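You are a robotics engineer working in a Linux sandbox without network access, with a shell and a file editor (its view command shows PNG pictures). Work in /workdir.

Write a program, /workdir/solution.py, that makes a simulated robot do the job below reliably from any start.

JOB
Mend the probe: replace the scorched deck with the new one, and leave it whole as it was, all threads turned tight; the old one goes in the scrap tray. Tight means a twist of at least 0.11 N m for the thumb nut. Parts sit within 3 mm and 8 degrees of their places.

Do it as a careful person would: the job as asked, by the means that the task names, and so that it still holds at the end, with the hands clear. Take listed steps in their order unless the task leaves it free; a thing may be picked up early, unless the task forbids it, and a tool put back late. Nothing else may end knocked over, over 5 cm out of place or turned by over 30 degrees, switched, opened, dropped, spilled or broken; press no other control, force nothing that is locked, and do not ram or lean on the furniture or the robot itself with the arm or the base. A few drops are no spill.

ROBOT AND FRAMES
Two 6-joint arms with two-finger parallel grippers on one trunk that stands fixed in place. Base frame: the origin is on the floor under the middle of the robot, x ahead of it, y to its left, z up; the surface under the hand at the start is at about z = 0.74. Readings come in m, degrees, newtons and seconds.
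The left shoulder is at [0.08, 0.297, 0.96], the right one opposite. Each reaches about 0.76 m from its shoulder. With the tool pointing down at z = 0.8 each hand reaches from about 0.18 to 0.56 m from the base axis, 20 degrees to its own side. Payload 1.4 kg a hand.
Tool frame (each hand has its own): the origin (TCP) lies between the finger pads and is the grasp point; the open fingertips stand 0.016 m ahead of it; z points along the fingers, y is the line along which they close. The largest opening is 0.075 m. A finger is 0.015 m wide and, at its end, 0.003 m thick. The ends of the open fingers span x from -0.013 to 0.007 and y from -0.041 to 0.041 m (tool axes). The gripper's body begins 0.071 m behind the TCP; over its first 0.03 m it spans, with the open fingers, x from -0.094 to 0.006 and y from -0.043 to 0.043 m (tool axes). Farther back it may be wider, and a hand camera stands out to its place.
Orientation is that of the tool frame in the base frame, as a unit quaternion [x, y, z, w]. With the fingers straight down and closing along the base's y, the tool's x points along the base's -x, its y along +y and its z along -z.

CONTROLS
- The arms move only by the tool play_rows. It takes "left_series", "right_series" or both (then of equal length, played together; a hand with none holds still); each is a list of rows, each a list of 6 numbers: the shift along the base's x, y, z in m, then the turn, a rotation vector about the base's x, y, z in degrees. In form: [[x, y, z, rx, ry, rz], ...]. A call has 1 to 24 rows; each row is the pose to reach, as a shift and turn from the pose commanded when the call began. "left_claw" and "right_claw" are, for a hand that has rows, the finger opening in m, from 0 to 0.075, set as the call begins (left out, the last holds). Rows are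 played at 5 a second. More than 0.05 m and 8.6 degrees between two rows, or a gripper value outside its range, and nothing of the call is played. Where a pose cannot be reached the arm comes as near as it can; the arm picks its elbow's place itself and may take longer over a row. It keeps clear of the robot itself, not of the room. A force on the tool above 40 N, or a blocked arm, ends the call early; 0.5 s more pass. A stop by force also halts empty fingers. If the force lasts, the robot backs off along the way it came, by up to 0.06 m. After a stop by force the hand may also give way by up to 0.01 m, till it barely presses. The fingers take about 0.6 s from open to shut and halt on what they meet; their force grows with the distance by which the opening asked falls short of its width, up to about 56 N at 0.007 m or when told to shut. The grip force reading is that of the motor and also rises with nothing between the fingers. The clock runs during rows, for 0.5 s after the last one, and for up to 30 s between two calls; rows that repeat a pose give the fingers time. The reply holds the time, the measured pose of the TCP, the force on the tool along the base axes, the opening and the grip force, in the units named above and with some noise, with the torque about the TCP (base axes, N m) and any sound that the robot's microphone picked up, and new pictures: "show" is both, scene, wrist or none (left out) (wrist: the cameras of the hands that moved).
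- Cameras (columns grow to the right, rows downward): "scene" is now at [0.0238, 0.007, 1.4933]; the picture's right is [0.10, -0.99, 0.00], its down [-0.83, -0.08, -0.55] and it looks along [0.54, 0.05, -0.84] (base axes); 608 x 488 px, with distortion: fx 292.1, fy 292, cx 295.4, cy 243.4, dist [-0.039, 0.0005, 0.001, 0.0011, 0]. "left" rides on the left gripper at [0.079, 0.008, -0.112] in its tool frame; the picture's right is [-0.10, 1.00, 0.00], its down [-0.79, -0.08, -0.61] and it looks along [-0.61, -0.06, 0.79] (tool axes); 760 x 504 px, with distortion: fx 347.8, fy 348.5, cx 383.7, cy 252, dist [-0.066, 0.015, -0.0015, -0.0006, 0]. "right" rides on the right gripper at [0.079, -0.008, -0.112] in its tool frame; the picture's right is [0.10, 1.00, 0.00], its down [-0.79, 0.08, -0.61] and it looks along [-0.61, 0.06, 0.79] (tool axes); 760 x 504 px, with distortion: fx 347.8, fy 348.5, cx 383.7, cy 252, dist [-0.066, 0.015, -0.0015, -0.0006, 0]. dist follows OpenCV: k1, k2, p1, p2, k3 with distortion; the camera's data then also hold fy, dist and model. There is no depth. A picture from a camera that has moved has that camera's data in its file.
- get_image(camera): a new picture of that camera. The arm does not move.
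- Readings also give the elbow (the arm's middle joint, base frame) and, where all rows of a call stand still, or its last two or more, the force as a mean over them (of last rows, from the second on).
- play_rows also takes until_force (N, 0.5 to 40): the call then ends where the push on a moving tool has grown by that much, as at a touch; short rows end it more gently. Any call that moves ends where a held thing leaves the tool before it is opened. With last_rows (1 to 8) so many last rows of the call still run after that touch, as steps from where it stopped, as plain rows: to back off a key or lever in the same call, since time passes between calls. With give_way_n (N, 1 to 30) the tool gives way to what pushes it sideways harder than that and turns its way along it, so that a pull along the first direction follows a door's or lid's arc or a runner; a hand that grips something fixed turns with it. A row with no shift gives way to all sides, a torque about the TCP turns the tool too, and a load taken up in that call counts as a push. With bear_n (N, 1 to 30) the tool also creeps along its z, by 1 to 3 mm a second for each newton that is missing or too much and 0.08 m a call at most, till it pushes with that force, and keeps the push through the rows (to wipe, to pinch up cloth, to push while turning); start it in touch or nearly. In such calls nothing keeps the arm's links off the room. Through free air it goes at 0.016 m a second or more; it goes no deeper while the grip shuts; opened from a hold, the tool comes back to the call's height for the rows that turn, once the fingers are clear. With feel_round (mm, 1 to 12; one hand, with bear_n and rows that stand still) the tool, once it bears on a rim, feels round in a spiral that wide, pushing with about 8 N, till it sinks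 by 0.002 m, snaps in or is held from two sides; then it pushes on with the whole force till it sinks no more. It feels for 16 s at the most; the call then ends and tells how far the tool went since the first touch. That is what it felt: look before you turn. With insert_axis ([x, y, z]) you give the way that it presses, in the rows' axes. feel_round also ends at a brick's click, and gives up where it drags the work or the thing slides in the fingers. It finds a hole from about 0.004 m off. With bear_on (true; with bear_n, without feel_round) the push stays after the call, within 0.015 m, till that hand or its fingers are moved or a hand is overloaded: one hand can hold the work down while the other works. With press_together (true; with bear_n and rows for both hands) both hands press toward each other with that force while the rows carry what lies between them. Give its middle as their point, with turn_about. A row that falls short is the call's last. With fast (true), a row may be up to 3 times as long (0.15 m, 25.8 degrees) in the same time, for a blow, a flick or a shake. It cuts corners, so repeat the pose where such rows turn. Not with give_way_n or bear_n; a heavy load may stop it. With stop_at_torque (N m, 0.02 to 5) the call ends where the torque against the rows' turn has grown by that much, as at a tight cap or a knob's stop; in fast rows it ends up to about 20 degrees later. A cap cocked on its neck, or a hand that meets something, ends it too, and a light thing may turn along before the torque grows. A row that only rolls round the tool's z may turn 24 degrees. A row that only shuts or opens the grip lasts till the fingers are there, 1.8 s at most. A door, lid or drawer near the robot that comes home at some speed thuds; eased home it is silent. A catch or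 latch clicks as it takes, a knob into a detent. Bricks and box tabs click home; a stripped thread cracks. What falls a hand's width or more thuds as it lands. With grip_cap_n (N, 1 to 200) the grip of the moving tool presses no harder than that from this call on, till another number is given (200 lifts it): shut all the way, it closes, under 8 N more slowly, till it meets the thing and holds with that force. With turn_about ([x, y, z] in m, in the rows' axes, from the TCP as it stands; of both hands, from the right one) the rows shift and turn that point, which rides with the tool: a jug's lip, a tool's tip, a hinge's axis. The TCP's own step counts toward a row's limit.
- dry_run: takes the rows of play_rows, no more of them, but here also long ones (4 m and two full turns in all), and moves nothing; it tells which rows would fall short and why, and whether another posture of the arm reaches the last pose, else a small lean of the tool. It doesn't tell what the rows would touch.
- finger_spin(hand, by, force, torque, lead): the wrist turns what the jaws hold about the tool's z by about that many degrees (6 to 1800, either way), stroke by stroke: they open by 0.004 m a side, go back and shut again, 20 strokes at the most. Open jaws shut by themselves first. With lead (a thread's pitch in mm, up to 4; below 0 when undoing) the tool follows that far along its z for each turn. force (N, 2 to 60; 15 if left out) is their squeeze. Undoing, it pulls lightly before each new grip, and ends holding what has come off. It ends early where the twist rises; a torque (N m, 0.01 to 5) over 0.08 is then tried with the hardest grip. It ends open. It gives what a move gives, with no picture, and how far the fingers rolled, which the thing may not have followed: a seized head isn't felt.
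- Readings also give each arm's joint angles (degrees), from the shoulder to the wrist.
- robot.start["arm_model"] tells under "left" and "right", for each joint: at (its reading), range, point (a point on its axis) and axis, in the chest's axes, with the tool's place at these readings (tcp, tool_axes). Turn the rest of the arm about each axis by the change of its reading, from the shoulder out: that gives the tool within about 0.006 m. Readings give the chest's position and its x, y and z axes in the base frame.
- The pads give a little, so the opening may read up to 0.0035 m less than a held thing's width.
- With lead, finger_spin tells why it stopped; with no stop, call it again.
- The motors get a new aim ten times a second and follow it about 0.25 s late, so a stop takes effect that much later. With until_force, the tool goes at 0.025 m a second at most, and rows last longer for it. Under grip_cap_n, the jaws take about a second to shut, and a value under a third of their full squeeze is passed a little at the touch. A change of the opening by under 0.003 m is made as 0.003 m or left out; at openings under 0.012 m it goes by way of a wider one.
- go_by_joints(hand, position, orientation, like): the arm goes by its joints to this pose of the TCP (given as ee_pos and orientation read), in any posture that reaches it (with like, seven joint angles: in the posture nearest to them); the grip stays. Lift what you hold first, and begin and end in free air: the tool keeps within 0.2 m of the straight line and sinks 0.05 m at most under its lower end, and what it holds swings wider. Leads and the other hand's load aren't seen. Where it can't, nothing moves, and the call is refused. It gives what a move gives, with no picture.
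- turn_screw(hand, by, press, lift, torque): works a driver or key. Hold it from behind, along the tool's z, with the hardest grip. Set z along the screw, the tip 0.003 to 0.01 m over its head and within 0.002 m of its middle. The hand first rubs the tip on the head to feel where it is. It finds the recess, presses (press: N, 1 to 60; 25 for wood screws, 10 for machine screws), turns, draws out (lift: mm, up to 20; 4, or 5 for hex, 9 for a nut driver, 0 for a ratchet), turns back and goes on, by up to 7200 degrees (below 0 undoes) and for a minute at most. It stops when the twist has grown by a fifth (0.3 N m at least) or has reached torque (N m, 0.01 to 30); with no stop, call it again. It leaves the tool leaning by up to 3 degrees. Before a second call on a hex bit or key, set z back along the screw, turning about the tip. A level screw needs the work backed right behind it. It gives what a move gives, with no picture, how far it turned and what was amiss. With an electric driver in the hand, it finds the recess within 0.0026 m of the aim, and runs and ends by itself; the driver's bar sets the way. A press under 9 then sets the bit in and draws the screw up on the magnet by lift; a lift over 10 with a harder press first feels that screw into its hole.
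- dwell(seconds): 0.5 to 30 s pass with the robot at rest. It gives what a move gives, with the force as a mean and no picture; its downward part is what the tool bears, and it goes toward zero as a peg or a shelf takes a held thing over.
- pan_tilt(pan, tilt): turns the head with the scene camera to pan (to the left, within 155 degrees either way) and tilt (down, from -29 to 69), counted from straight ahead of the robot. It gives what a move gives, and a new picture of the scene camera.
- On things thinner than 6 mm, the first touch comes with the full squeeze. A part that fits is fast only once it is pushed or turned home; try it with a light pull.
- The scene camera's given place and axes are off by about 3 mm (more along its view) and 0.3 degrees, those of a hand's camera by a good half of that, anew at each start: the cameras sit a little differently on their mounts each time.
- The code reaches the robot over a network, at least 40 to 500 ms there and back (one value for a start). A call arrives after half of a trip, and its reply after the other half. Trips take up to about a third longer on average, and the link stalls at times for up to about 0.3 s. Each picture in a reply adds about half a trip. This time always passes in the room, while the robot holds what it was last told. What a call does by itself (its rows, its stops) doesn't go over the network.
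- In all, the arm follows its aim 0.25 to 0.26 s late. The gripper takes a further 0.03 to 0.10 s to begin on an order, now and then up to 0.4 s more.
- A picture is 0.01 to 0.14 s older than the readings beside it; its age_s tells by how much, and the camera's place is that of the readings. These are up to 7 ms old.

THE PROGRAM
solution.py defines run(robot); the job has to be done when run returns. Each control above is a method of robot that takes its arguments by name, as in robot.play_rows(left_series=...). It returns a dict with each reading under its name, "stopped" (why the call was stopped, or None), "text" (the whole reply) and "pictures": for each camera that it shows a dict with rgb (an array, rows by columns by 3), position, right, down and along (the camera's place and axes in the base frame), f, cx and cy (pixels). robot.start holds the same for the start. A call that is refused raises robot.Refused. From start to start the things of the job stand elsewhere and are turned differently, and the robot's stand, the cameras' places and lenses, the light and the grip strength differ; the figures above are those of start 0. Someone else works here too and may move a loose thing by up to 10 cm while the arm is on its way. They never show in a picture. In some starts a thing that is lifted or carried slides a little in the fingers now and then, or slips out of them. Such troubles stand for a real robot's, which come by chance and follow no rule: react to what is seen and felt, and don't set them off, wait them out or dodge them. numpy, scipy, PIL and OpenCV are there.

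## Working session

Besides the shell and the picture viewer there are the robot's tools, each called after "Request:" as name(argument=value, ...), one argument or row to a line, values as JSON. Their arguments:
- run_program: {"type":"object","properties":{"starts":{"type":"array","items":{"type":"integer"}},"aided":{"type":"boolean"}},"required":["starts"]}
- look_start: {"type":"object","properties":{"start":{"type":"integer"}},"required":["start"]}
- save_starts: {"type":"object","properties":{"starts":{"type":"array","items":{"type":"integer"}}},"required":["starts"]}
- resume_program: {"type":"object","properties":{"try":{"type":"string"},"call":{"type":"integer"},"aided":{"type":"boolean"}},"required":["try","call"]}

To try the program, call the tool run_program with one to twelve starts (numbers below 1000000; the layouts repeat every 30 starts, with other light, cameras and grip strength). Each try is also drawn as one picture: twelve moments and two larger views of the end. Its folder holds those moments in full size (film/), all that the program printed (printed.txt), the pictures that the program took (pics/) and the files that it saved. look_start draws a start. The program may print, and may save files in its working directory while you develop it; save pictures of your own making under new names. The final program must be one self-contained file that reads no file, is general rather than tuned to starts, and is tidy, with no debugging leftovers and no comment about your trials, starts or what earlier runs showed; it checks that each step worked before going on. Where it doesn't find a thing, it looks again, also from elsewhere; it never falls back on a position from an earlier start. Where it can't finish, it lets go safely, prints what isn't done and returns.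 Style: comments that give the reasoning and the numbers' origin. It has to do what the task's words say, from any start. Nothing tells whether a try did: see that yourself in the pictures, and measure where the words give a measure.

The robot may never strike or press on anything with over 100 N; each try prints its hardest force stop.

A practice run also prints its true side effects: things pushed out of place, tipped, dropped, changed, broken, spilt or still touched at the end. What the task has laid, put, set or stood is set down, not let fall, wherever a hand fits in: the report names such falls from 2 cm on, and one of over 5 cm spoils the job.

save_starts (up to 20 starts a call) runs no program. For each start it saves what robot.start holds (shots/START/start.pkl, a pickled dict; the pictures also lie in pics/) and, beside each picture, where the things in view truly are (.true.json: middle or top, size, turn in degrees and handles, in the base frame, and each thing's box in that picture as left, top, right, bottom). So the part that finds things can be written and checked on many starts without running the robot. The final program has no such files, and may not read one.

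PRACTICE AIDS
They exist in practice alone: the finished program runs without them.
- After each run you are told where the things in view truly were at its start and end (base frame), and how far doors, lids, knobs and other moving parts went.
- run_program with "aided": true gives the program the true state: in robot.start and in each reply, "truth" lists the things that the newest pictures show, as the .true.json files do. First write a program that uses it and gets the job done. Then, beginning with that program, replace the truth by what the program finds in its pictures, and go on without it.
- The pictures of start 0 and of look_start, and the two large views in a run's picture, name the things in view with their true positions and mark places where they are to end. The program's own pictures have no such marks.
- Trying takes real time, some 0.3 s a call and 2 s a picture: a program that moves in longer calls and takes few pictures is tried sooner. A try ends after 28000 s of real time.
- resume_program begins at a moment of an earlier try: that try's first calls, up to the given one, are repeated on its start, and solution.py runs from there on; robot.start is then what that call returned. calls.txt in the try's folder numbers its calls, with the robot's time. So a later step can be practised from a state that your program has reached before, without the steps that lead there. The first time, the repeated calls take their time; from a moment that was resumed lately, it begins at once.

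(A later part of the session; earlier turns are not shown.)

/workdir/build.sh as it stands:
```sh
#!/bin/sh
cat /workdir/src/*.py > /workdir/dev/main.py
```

```bash
cd /workdir && ls && ls src dev && wc -l src/* && diff -r src src_045 | head -200
```

```text
build.sh
dev
dev.sh
mont.py
pics
runs
shots
solution.py
src
src_029
src_036
src_037
src_041
src_044
src_045
start0
tab.py
dev:
__pycache__
arm.py
arm2.py
bg.pkl
bg.py
cam.py
cl.py
drv.py
dv.py
exp.py
exp2.py
fall.py
fing.py
fit.py
fl.sh
hand.py
kin.py
main.py
main_037.py
mv.py
plan.py
plan_random1.txt
plot.py
rec.py
release.py
release_032.py
release_037.py
release_041.py
release_042.py
release_044.py
release_045.py
s26a.pkl
s26b_0.pkl
s26b_1.pkl
s26b_10.pkl
s26b_11.pkl
s26b_12.pkl
s26b_13.pkl
s26b_14.pkl
s26b_15.pkl
s26b_16.pkl
s26b_17.pkl
s26b_18.pkl
s26b_19.pkl
s26b_2.pkl
s26b_20.pkl
s26b_21.pkl
s26b_22.pkl
s26b_23.pkl
s26b_24.pkl
s26b_25.pkl
s26b_26.pkl
s26b_27.pkl
s26b_28.pkl
s26b_29.pkl
s26b_3.pkl
s26b_4.pkl
s26b_5.pkl
s26b_6.pkl
s26b_7.pkl
s26b_8.pkl
s26b_9.pkl
s26c.pkl
s26c_cameradeck.pkl
s26c_compassdeck.pkl
s26c_probelid.pkl
s26c_probeshell.pkl
s26c_radiodeck.pkl
s26c_thumbnut.pkl
sh.py
slips.py
sm.py
solution_dev.py
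src_old
st_26_air.pkl
st_26_camera.pkl
st_26_compass.pkl
st_26_lid.pkl
st_26_mid.pkl
st_26_near.pkl
st_26_new.pkl
st_26_nut.pkl
st_26_old.pkl
st_26_radio.pkl
st_26_shell.pkl
state.pkl
sub.py
t1.py
t10.py
t11.py
t12.py
t13.py
t14.py
t15.py
t2.py
t20.py
t21.py
t22.py
t23.py
t24.py
t25.py
t26.py
t3.py
t4.py
t5.py
t6.py
t7.py
t8.py
t9.py

src:
a_base.py
b_vision.py
c_parts.py
d_arm.py
e_plan.py
f_job.py
g_job.py
   110 src/a_base.py
   293 src/b_vision.py
   270 src/c_parts.py
   342 src/d_arm.py
    53 src/e_plan.py
   395 src/f_job.py
   568 src/g_job.py
  2031 total
diff -r src/c_parts.py src_045/c_parts.py
109,113d108
<     def crown(self):
<         """Where the grip is reckoned from, for the fingertips to rest on the middle of its top."""
<         hull = self.hull()
<         return np.r_[hull.mean(0)[:2], hull[:, 2].max() - self.grip]
< 
diff -r src/f_job.py src_045/f_job.py
217,218c217
<                 self.drag(part)
<                 continue
---
>                 raise Trouble(f"no hand can get at the {part.name}")
262,263c261
<                 self.drag(part)
<                 continue
---
>                 break
272,290d269
<     def drag(self, part):
<         """Free a part that lies too close to something for any grip: set the shut fingers on it and draw it
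<         into the open. The fingertips have more hold on it than the table has."""
<         best = self.way_out(part) if part is not self.probe else None  # drawn by its top, the probe would topple
<         if best is None:
<             raise Trouble(f"no hand can get at the {part.name}")
<         shift = best[1]
<         _, arm, heading, pitch = self.best_touch(part, shift)
<         log("DRAG", part.name, arm.side, heading - arm.bearing(part.p), pitch, part.p * 1e3, shift * 1e3, best[0])
<         R, p = orient(heading, pitch), part.crown()
<         self.locate(arm, self.travel(arm, grip_point(part, p, R) + 0.04 * UP, R, opening=0.0, look=True), part)
<         if apart(part.crown(), p) < 0.008:  # else the choice is made anew
<             tcp = grip_point(part, part.crown(), R)
<             arm.go(tcp, R, step=0.008)
<             arm.play(arm.lead(arm.path((tcp + k * shift, R) for k in np.linspace(0, 1, 14)), press=4))
<             log("   dragged", (arm.p - tcp - shift) * 1e3, arm.force)
<             part.p, arm.watched = part.p + shift, None
<             self.locate(arm, arm.go(arm.p + 0.04 * UP, step=0.008, look=True), part)
< 
354,387d332
< 
<     def best_touch(self, part, shift):
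<         """The cheapest (cost, arm, heading, pitch) to draw a part so far with the shut fingers."""
<         way = np.linspace(part.crown(), part.crown() + shift, 4)
< 
<         def surcharge(arm, heading, pitch):
<             return max(hindrance(arm, part, p, heading - arm.bearing(p), pitch, self.others(part), MM) for p in way)
< 
<         return cheapest([(abs(swing) / 90 + abs(pitch) / 20 + (arm is self.helper), arm, arm.bearing(part.p) + swing,
<                           pitch) for arm in self.arms for swing in SWINGS for pitch in (-20, 0, 27, 44)], surcharge)
< 
<     def way_out(self, part):
<         """The cheapest (cost, shift) that brings a part to where it can be taken, and no closer to anything on
<         the way. One that lies on its side goes along its axis, or it would roll from under the fingers."""
<         axis = part.R[:, 2]
<         spine = part.p + np.outer(np.linspace(0, part.face, 5), axis)
<         directions = np.outer([1, -1], unit(axis * [1, 1, 0])) if abs(axis[2]) < 0.5 else circle(1, 0)[::2]
< 
<         def to_pass(shift):
<             way = np.linspace(spine, spine + shift, 12) * [1, 1, 0] + TABLE * UP
<             gaps = [other.gap(way).min(1) for other in self.others(part)]
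<             return np.inf if any(gap.min() < min(gap[0], part.radius + 0.008) - 0.003 for gap in gaps) else 0
< 
<         def to_touch(shift):
<             return (self.best_touch(part, shift) or [np.inf])[0]
< 
<         def to_take(shift):
<             p = part.p + shift
<             grip = self.righting_grip(part, p, part.R) if part.fallen else self.best_grip(part, p, 0, anyhow)
<             return grip[0] if grip else np.inf
< 
<         return cheapest([(far / 0.05 + lack(self.table.room(spine[2] + far * direction), part.radius) / 0.008,
<                           far * direction) for direction in directions for far in (0.03, 0.06, 0.09, 0.12, 0.15)],
<                         to_pass, to_take, to_touch)
```

```bash
cd /workdir && cat dev.sh && cat dev/drv.py && cat dev/release.py && cat solution.py | head -30
```

```text
#!/bin/sh
# make solution.py the dev driver; optional args are passed to drive()
/workdir/build.sh
cat > /workdir/solution.py <<E2
import sys; sys.path.insert(0,'/workdir/dev'); import drv
def run(robot): drv.drive(robot$1)
E2
"""dev driver: logs to files, dumps states for resuming"""
import sys,pickle,time,os,gzip,glob,traceback,numpy as np,cv2
sys.path.insert(0,'/workdir/dev')
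import main as M
from main import *
np.set_printoptions(precision=2,suppress=True,linewidth=200)
class S: job=None;base=0;calls=0;t=0;T={};n=0;w0=time.time();fresh=set()
NAMES={'probe':'probe base','shell':'probe shell','lid':'probe lid','nut':'thumb nut'}
def log(*a):
    with open('log.txt','a') as f: print('[%d %.0f]'%(S.calls,S.t),*a,file=f)
def truth(*names):
    return [(t['centre'][2],t['yaw']) for n,t in S.T.items() if any(k in n for k in names) and n in S.fresh]
def draw(v,f,size=320,pad=14,tag=''):
    e=f.edges
    if e.count<12: return np.zeros((size,size,3),np.uint8)
    uv=e.uv;c=(uv.min(0)+uv.max(0))/2;h=(uv.max(0)-uv.min(0)).max()/2+pad;z=size/2/h
    A=np.array([[z,0,size/2-z*c[0]],[0,z,size/2-z*c[1]]]);im=cv2.warpAffine(np.clip((v.img/255)**.7*255,0,255).astype(np.uint8),A,(size,size),flags=cv2.INTER_CUBIC)
    for p,m in zip(uv,getattr(e,'met',np.zeros(len(uv)))): cv2.circle(im,tuple(np.round(A@np.r_[p,1]).astype(int).tolist()),1,(0,255,255) if m else (255,0,255),-1)
    cv2.putText(im,'%s %.2f'%(tag,f.good),(3,14),0,.45,(255,255,0),1);return im
def note(view,fit,tag,guess):
    S.n+=1;os.makedirs('v',exist_ok=True)
    name=tag.split(' ',1)[-1] if ' ' in tag else 'probe';t=S.T.get(NAMES.get(name,name));tr=''
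    if fit is not None and t is not None and t['name'] in S.fresh and tag!='nut':
        foot=np.r_[t['centre'][:2],t['foot_top_z'][0]];tr='| true err %s'%((fit.p-foot)*1e3).round(0)+' yaw %.0f tilt %s'%(wrap(yaw_of(fit.R)-t['yaw']),t['tilt'])
    if fit is None: log('    #%d'%S.n,tag,'NONE')
    else:
        log('    #%d'%S.n,tag,(fit.p*1e3).round(1),'d',None if guess is None else ((fit.p-guess)*1e3).round(1),'tilt %.1f yaw %.0f good %.2f share %.2f'%(tilt_of(fit.R),yaw_of(fit.R),fit.good,fit.edges.share),tr)
        cv2.imwrite('v/%03d.jpg'%S.n,draw(view,fit,tag='%d %s'%(S.n,tag))[...,::-1])
    d=dict(view.__dict__);d['img']=(S.calls,view.img[::40,::40].astype(np.uint8));d['blocked']=view.blocked>0
    d['meta']=dict(good=fit and fit.good,stack=[p.name for p in S.job.stack] if S.job else None,true=t if tr else None)
    pickle.dump((d,tag,guess,fit and (fit.p,fit.R)),gzip.open('v/%03d.pkl'%S.n,'wb',1))
def load_view(path):
    d,tag,guess,pose=pickle.load(gzip.open(path));v=View.__new__(View);v.__dict__.update(d)
    if isinstance(v.img,tuple):
        c,small=v.img;ims=(cv2.imread(p)[...,::-1] for p in sorted(glob.glob(os.path.dirname(path)+'/../pics/*.png'),key=lambda p:abs(int(os.path.basename(p).split('_')[0])-c-1)))
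        v.img=next(im for im in ims if im[::40,::40].shape==small.shape and (im[::40,::40]==small).all())
    v.img=v.img.astype(np.float32);v.blocked=v.blocked.astype(np.float32);return v,tag,guess,pose
M.log,M.note,M.truth=log,note,truth
class Robot:
    def __init__(s,robot): s._r=robot;s.start=robot.start;s.Refused=robot.Refused;s._see(robot.start)
    def _see(s,r):
        S.t=r.get('time_s',S.t)
        if r.get('pictures'): S.fresh=set()
        for t in r.get('truth',[]) if r.get('pictures') else []:
            if 'centre' in t: S.T[t['name']]=t;S.fresh.add(t['name'])
    def __getattr__(s,n):
        f=getattr(s._r,n)
        def g(**kw):
            S.calls+=1
            try: r=f(**kw)
            except s.Refused as e: log('REFUSED',n,e);raise
            s._see(r)
            ex=[l[:200] for l in r.get('text','').split('\n') if l and not l.startswith(('left','right','chest','head','time_s')) and 'picture' not in l.lower()]
            if ex and n=='play_rows' or r.get('stopped'): log('   !!',ex,r.get('stopped'))
            with open('calls.pkl','ab') as fo: pickle.dump((S.calls,n,kw,{k:v for k,v in r.items() if k not in('pictures','text')}),fo)
            return r
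        return g
def dump(job,k):
    rb=job.robot;job.robot=None;keep=[a.reply for a in job.arms]
    for a in job.arms: a.robot=a.reply=None
    os.makedirs('st',exist_ok=True);pickle.dump((job,S.calls,S.n),open('st/%d.pkl'%k,'wb'));job.robot=rb
    for a,r in zip(job.arms,keep): a.robot,a.reply=rb,r
def drive(robot,resume=None,stop=None):
    robot=Robot(robot);first=0
    if resume:
        first=resume[1];job,S.calls,S.n=pickle.load(open('/workdir/runs/%s/st/%d.pkl'%resume,'rb'));job.robot=robot
        for a in job.arms: a.robot=robot;a.read(robot.start)
    else: job=Job(robot)
    S.job=job
    try:
        for k,(task,*step) in enumerate(job.steps()):
            if k<first: continue
            if stop is not None and k>=stop: print('stopped at',k,task);return job
            dump(job,k);log('STEP',k,task,'wall %.0f'%(time.time()-S.w0))
            try: job.attempt(*step)
            except Trouble as e: print('Not done',k,task,e);break
        else: print('Done t',S.t,'wall %.0f'%(time.time()-S.w0))
        job.finish()
    except Exception: log(traceback.format_exc());print(traceback.format_exc()[-600:])
    return job
"""src/*.py -> solution.py without the dev hooks"""
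import glob,re,ast
text=''.join(open(f).read() for f in sorted(glob.glob('/workdir/src/*.py')))
lines=[l for l in text.split('\n') if not re.match(r'\s*(log|note)\(',l)]
out='\n'.join(lines)
out=re.sub(r'\n{4,}','\n\n\n',out).rstrip('\n')+'\n'
ast.parse(out)
assert not re.search(r'\b(log|note|truth)\(',out.replace('np.log(','')),re.findall(r'.*\b(?:log|note|truth)\(.*',out)
open('/workdir/solution.py','w').write(out)
print(len(out.split('\n')),'lines; longest',max(map(len,out.split('\n'))))
import sys; sys.path.insert(0,'/workdir/dev'); import drv
def run(robot): drv.drive(robot, stop=9)
```

```bash
cd /workdir && cp dev/release_045.py solution.py && cat src/a_base.py src/c_parts.py
```

```text
"""Mend the probe: swap the scorched deck for the new one, close the probe up tight, scrap the old deck.

The probe is a base with a threaded rod and a shorter key rod. Over them go four decks (the scorched
one lowest), a clear shell, a lid and a thumb nut.

1. Find the probe, the new deck and the tray; carry the probe to where one arm can lift straight up over it.
2. Undo the nut. Take the parts off one by one and stand each on bare table.
3. Put on the new deck, then the other parts in their old order.
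4. Run the nut down and tighten it against the other hand, reading the twist in both wrists.
5. With the table clear again, stand the scorched deck in the tray. Put the probe back and take the hands away.

The arms' readings are off by more than the holes have play. So each move that matters goes by the
hand's camera, which sees the held part and its goal in one picture. Each step checks its result; if it
has failed, the program takes stock of what has slipped, been moved or fallen over, and tries it again.

Lengths are in m and angles in degrees, unless a comment says otherwise; joint angles are in radians.
"""
from contextlib import suppress
from functools import partial

import cv2
import numpy as np
from scipy.ndimage import gaussian_filter1d
from scipy.spatial.transform import Rotation

rad, deg, norm = np.radians, np.degrees, np.linalg.norm
MM = 1e-3
TABLE = 0.74
UP = np.array([0.0, 0.0, 1.0])
AHEAD = np.array([0.48, 0.0])  # the middle of what both hands reach


class Trouble(Exception):
    """A step that could not be done; the text says which."""


class Lost(Trouble):
    def __init__(self, thing):
        super().__init__(f"the {thing.name} is not where it was")
        self.thing = thing


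def rot(vector):
    return Rotation.from_rotvec(vector).as_matrix()


def rotvec(matrix):
    return Rotation.from_matrix(matrix).as_rotvec()


def unit(v):
    return v / norm(v, axis=-1, keepdims=True)


def wrap(angle):
    return (angle + 180) % 360 - 180


def turned(yaw):
    return rot(UP * rad(yaw))


def yaw_of(R):
    return deg(np.arctan2(R[1, 0], R[0, 0]))


def heading_of(R):
    """The yaw of a hand, by the line along which its fingers close."""
    return deg(np.arctan2(-R[0, 1], R[1, 1]))


def tilt_of(R):
    return deg(np.arccos(np.clip(R[2, 2], -1, 1)))


def pitch_of(R):
    return deg(np.arctan2(-R[2, 0], -R[2, 2]))


def orient(yaw, pitch=0.0):
    """Fingers down, the camera behind them as seen along yaw; pitch swings the fingers ahead."""
    return turned(yaw) @ rot([0, -rad(pitch), 0]) @ np.diag([-1.0, 1.0, -1.0])


def at(xy, height=0.0):
    """The point so high above a place on the table."""
    return np.array([xy[0], xy[1], TABLE + height])


def apart(a, b):
    return norm(a[..., :2] - b[..., :2], axis=-1)


def lattice(*axes):
    return np.stack(np.meshgrid(*axes), -1).reshape(-1, len(axes)).astype(float)


def cheapest(options, *surcharges):
    """The best of (cost, *choice), or None. Surcharges are slow to work out, so they are asked only
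    of choices that can still win; they are infinite for those that are ruled out."""
    best, least = None, np.inf
    for cost, *choice in sorted(options, key=lambda option: option[0]):
        if cost >= least - 0.1:
            break
        for surcharge in surcharges:
            cost += surcharge(*choice) if cost < least else 0
        if cost < least:
            best, least = (cost, *choice), cost
    return best


# ---------------------------------------------------------------------------------------------
# The things of the job. Sizes are measured on close pictures of them; a thing's origin is the
# middle of its underside, and a deck's x points at its key hole.
# ---------------------------------------------------------------------------------------------

BASE_TOP, KEY_TOP, ROD_TOP = 0.030, 0.094, 0.124  # above the table
WEIGHT = 4  # N, of the whole probe, by the arms' readings; single parts are too light to matter
KEY_ARM, HOLE = 17, 2.8  # mm: from the rod to the key rod; the radius of the holes for the rod


def circle(radius, z):
    a = np.linspace(0, 2 * np.pi, 24, endpoint=False)
    return np.c_[radius * np.cos(a), radius * np.sin(a), 0 * a + z]


class Part:
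    """In mm: radius and face of its disc, its whole height, its underside's height in the probe, and
    the height over its underside at which the fingertips hold it. squeeze in N; pitch of the hand
    that takes it off the probe or puts it on."""

    def __init__(self, name, hue, radius, face, top, seat, grip, squeeze, pitch=0):
        self.name, self.hue, self.squeeze, self.pitch = name, hue, squeeze, pitch
        self.radius, self.face, self.top, self.seat, self.grip = np.array([radius, face, top, seat, grip]) * MM
        self.keyed = name.endswith("deck")
        self.p, self.R = None, np.eye(3)
        self.home = None  # the yaw at which it sat in the probe
        self.fallen = False  # or may have: true from when it is dropped until it is seen standing

    @property
    def width(self):
        return 2 * self.radius

    @property
    def opening(self):
        return min(self.width + 0.02, 0.075)

    def draw(self, shape, z=0.0, marks=True):
        """Add the part's edges to a shape, its underside z mm up."""
        r, face = self.radius / MM, z + self.face / MM
        if self.name == "shell":
            return shape.ring(r, face).ring(26, face).ring(r, z).flank(r, z, face)
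        low = z + 4 * (self.name == "nut")  # the nut's wheel stands on a collar
        shape.solid(r, low, face).ring(r, face).ring(r, low).flank(r, low, face)
        if self.keyed:
            shape.solid(6, face, z + 18).ring(6, z + 18).ring(HOLE, z)
            if marks:
                shape.ring(2.1, face, DARK, x=KEY_ARM).box(-4.2, 7.8, 9.4, 18.4, face + 1.4)
        elif self.name == "nut":  # it mirrors its surroundings: at times only its hole shows, or its face
            shape.ring(r, face).solid(6.5, z, low).ring(6.5, z).ring(6.5, z).flank(6.5, z, low)
            for end in (z, face) * 4:
                shape.ring(HOLE, end)
        elif marks:
            shape.ring(HOLE, face, DARK)
        return shape

    def shape(self, marks=True):
        return self.draw(Shape(), marks=marks or not self.keyed)

    def side_shape(self):
        """What shows of the part when it lies on its side."""
        if self.name != "nut":
            return self.shape(marks=False)
        shape = Shape().solid(11.7, 4, 14).ring(11.7, 4).ring(11.7, 14).ring(6.5, 0).flank(6.5, 0, 4)
        for knurl in circle(11.7, 4):
            shape.line(knurl, knurl + 10 * UP)
        return shape

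    def fallen_shape(self, view, p, R):
        return self.side_shape() if abs(unit(view.t - p) @ R[:, 2]) < 0.6 else self.shape(marks=False)

    def candidates(self, view, xy, reach, floor=0.0):
        return [(p + floor * UP, np.eye(3)) for radius in [self.radius] + [HOLE * MM] * (self.name == "nut")
                for p in find_discs(view, xy, reach, radius, floor + self.face, self.hue)]

    def merit(self, view, fit):
        """How sure a fit is, by its outline and by the end that faces the camera."""
        facing = unit(view.t - fit.p) @ fit.R[:, 2]
        if abs(facing) < 0.3:
            return fit.good + 0.1 * (self.name == "nut")

        def colours(*radii):
            rings = np.vstack([circle(r * MM, self.face * (facing > 0)) for r in radii])
            return view.sample(view.px(fit.p + rings @ fit.R.T))

        if self.name == "nut":
            # Where its rim hardly shows, its hole is plainly darker than its face. Its underside has all the
            # edges of its top and the collar's too, so it wins a tie.
            hole = min(np.median(colours(1)) / np.median(colours(5)), 1)
            return fit.good + 0.25 - 0.4 * hole + 0.1 * (facing < 0)
        if self.keyed and self.fallen:  # hub, chips and lettering take up a third of its top; its underside is plain
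            face = colours(5, 8, 11, 14)
            usual = np.median(face, axis=0)
            plain = np.mean(norm(face - usual, axis=1) > 0.25 * norm(usual)) < 0.12
            return fit.good - 0.5 * (plain == (facing > 0))
        return fit.good

    def corners(self):
        return np.vstack([circle(self.radius, 0), circle(self.radius, self.face), self.top * UP])

    def hull(self):
        return self.p + self.corners() @ self.R.T

    def foot(self, p, R):
        """Where the grip is reckoned from in this pose. A fallen part is taken by its middle, and the pads
        meet a part 5 mm above the fingertips."""
        return p + self.fallen * (self.face / 2 * R[:, 2] - (self.grip + 0.005) * UP)

    def crown(self):
        """Where the grip is reckoned from, for the fingertips to rest on the middle of its top."""
        hull = self.hull()
        return np.r_[hull.mean(0)[:2], hull[:, 2].max() - self.grip]

    def bulk(self):
        """Radius and height of upright cylinders that hold all of it."""
        return [(self.radius, self.top)]

    def gap(self, points):
        """How far these points are from the part."""
        aside, above = apart(points, self.p), points[..., 2] - self.p[2]
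        return np.min([np.hypot(np.maximum(aside - r, 0), np.maximum(above - top, 0)) for r, top in self.bulk()], 0)


class Probe(Part):
    """The base with the parts that are on it. It is carried by the nut; the heavy base keeps it upright."""

    def __init__(self, decks, shell, lid, nut):
        super().__init__("probe", RED, 29, 112, 131, 0, 117, 200)
        self.stack, self.shell, self.lid, self.nut = [*decks, shell, lid, nut], shell, lid, nut

    @property
    def width(self):
        return self.nut.width

    def shape(self, marks=True):
        shape = Shape().solid(29, 0, 30).ring(29, 0, DARK).flank(29, 0, 30, DARK)
        if self.lid in self.stack:
            return self.lid.draw(shape.solid(29, 30, 102), 102, marks=False)
        if self.shell in self.stack:
            return shape.solid(29, 30, 84).ring(25, 94).ring(6, 102).flank(2.5, 102, 120)
        for deck in self.stack:
            deck.draw(shape, deck.seat / MM, marks=False)
        return shape.ring(29, 30).flank(2.5, 30 + 18 * len(self.stack), 120)

    def bulk(self):
        return [(self.radius, BASE_TOP), ((KEY_ARM + 2) * MM, KEY_TOP), (HOLE * MM, ROD_TOP),
                *((part.radius, part.seat + part.top) for part in self.stack)]

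    def candidates(self, view, xy, reach, floor=0.0):
        discs = [(part.radius, part.seat + part.face, part.hue) for part in self.stack if part.hue is not None]
        radius, face, hue = discs[-1] if discs else (self.radius, BASE_TOP, None)
        return [(p, np.eye(3)) for p in find_discs(view, xy, reach, radius, face, hue)]


class Tray:
    name, hue, keyed, fallen, radius, top, floor = "scrap tray", RED, False, False, 0.05, 0.025, 0.004
    HALF = np.array([0.065, 0.05])  # to its corner posts; the inside is 4 mm less

    def __init__(self):
        self.p, self.R = None, np.eye(3)

    def shape(self, marks=True):
        return Shape().block(64, 49, 23, RED).box(-61, 61, -46, 46, 23)

    def candidates(self, view, xy, reach, floor=0.0):
        """The pose at which its rectangle covers the most red, with the least red around it."""
        cell = 0.004
        points, colours, seen = view.from_above(xy, reach + 0.1, 0.015, cell)
        red = ((view.likeness(colours, RED) - 0.5) * seen).astype(np.float32)
        offsets = np.moveaxis(np.mgrid[-26:27, -26:27], 0, -1) * cell
        best = []
        for yaw in range(0, 180, 6):
            beyond = (np.abs(offsets @ turned(yaw)[:2, :2]) - self.HALF).max(-1)
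            inside, frame = beyond < 0, (beyond > 0.004) & (beyond < 0.02)
            kernel = (inside / inside.sum() - 0.5 * frame / frame.sum()).astype(np.float32)
            score = cv2.filter2D(red, -1, kernel, borderType=cv2.BORDER_CONSTANT) * (apart(points, xy) < reach)
            best.append((score.max(), at(points.reshape(-1, 3)[score.argmax()]), turned(yaw)))
        score, p, R = max(best, key=lambda found: found[0])
        return [(p, R)] if score > 0.2 else []

    def merit(self, view, fit):
        return fit.good + 0.15  # its thin walls and its label leave much of its outline unmet

    def hull(self):
        return self.p + lattice([-1, 1], [-1, 1], [0, 1]) * np.r_[self.HALF, self.top] @ self.R.T

    def contains(self, part):
        return (np.abs((part.p - self.p) @ self.R)[:2] < self.HALF - part.radius + 0.005).all()

    def gap(self, points):
        """How far these points are from the walls."""
        local = (points - self.p) @ self.R
        beyond = np.abs(local[..., :2]) - self.HALF
        aside = norm(np.maximum(beyond, 0), axis=-1) + np.maximum(-beyond.max(-1) - 0.004, 0)
        return np.hypot(aside, np.maximum(local[..., 2] - self.top, 0))


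def find_thing(view, thing, reach, floor, doubt, free):
    """The best fit near where the thing was, at a place that is free. A camera that looks nearly level judges
    distance poorly at first, so unless the fit is good it is tried again more widely."""
    shape, (height, tilt) = thing.shape(marks=False), doubt
    starts = [(at(thing.p, floor), turned(yaw_of(thing.R)))]
    starts += [(p, R) for p, R in thing.candidates(view, thing.p, reach, floor) if free(p)]
    fits = []
    for side, spans in ((1 + height, (10, 4)), (8, (24, 8))):
        fits += [Fit(view, shape, p, R, (side, height, tilt, 5), spans) for p, R in starts]
        best = max(fits, key=lambda fit: thing.merit(view, fit) * fit.edges.share ** 0.5)
        if best.good > 0.8:
            break
    return best


def find_fallen(view, part, reach, doubt, free, hint, toward):
    """The best fit of a part that lies on its side or upside down; a deck then rests on its hub, level or
    leaning by 23 degrees. hint: where it would stand, if it did. Of a part whose ends are alike, the one
    that points toward this yaw counts as its top."""
    def best(starts):
        fits = [Fit(view, part.fallen_shape(view, p, R), p, R, (5, doubt[0], doubt[1] + 5 * part.keyed, 8),
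                    (4,) if part.name == "nut" else (10, 4)) for p, R in starts]
        return max(fits, key=lambda fit: part.merit(view, fit) * fit.edges.share ** 0.5)

    def resting(tilt, yaw):
        R = turned(toward + yaw) @ rot([0, rad(tilt), 0])
        corners = part.corners() @ R.T
        return -np.r_[corners.mean(0)[:2], corners[:, 2].min()], R

    last, middle = [(part.p, part.R)] * int(tilt_of(part.R) > 60), at(part.hull().mean(0))
    if last and part.merit(view, fit := best(last)) > 0.8:
        return fit
    tiles = [p for p in middle + 0.04 * lattice(range(-4, 5), range(-4, 5), [0]) if apart(p, middle) < reach + 0.02]
    span = 90 if part.name in ("shell", "lid") else 180
    starts = sweep(view, part.side_shape(), tiles, [resting(90, yaw) for yaw in range(-span, span, 10)])
    if part.keyed:
        starts += sweep(view, part.side_shape(), tiles, [resting(157, yaw) for yaw in range(0, 360, 45)])[:4]
    if part.keyed or part.name == "nut":
        shift, R = resting(180, 0)
        places = [p for p, _ in part.candidates(view, middle, reach, part.top - part.face)]
        starts += [(at(p) + shift, R) for p in (hint, *places)]
    return best([(p, R) for p, R in starts if free(p)] + last or starts)


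def key_yaw(view, p, R, hue):
    """By how much a deck's key hole is turned from R's x. Seen from the hub, the black chip lies to the
    left of that hole, the bright can to its right and the lettering opposite."""
    yaws = rad(np.arange(0, 360, 2.0))[:, None]

    def patch(xs, ys, z):
        x, y = (g.ravel() * MM for g in np.meshgrid(xs, ys))
        local = np.stack(np.broadcast_arrays(x * np.cos(yaws) - y * np.sin(yaws),
                                             x * np.sin(yaws) + y * np.cos(yaws), z * MM), -1)
        return view.sample(view.px(p + local @ R.T))

    around = patch([13.5, 20.5], [-1, 0, 1], 10)
    plain = np.median(around.reshape(-1, 3), axis=0)

    def coloured(colours):
        return np.clip((colours / colours.mean(-1, keepdims=True).clip(5) - 1) @ hue
                       / ((plain / plain.mean() - 1) @ hue), 0, 1).mean(1)

    def bright(colours):
        return colours.mean((1, 2))

    along = np.linspace(-3.5, 6.5, 6)
    chip, can = patch(along, [11, 14, 17], 11), patch(along, [-11, -14, -17], 12.5)
    beside = patch([-7, 10], [-17, -14, -11, 11, 14, 17], 10)
    hole = patch([16, 17, 18], [-1, 0, 1], 10)
    score = (2 * coloured(beside) - coloured(chip) - coloured(can) + coloured(around)
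             - np.clip(bright(hole) / bright(around), 0.4, 1.1))
    return float(deg(yaws[score.argmax(), 0]))
```

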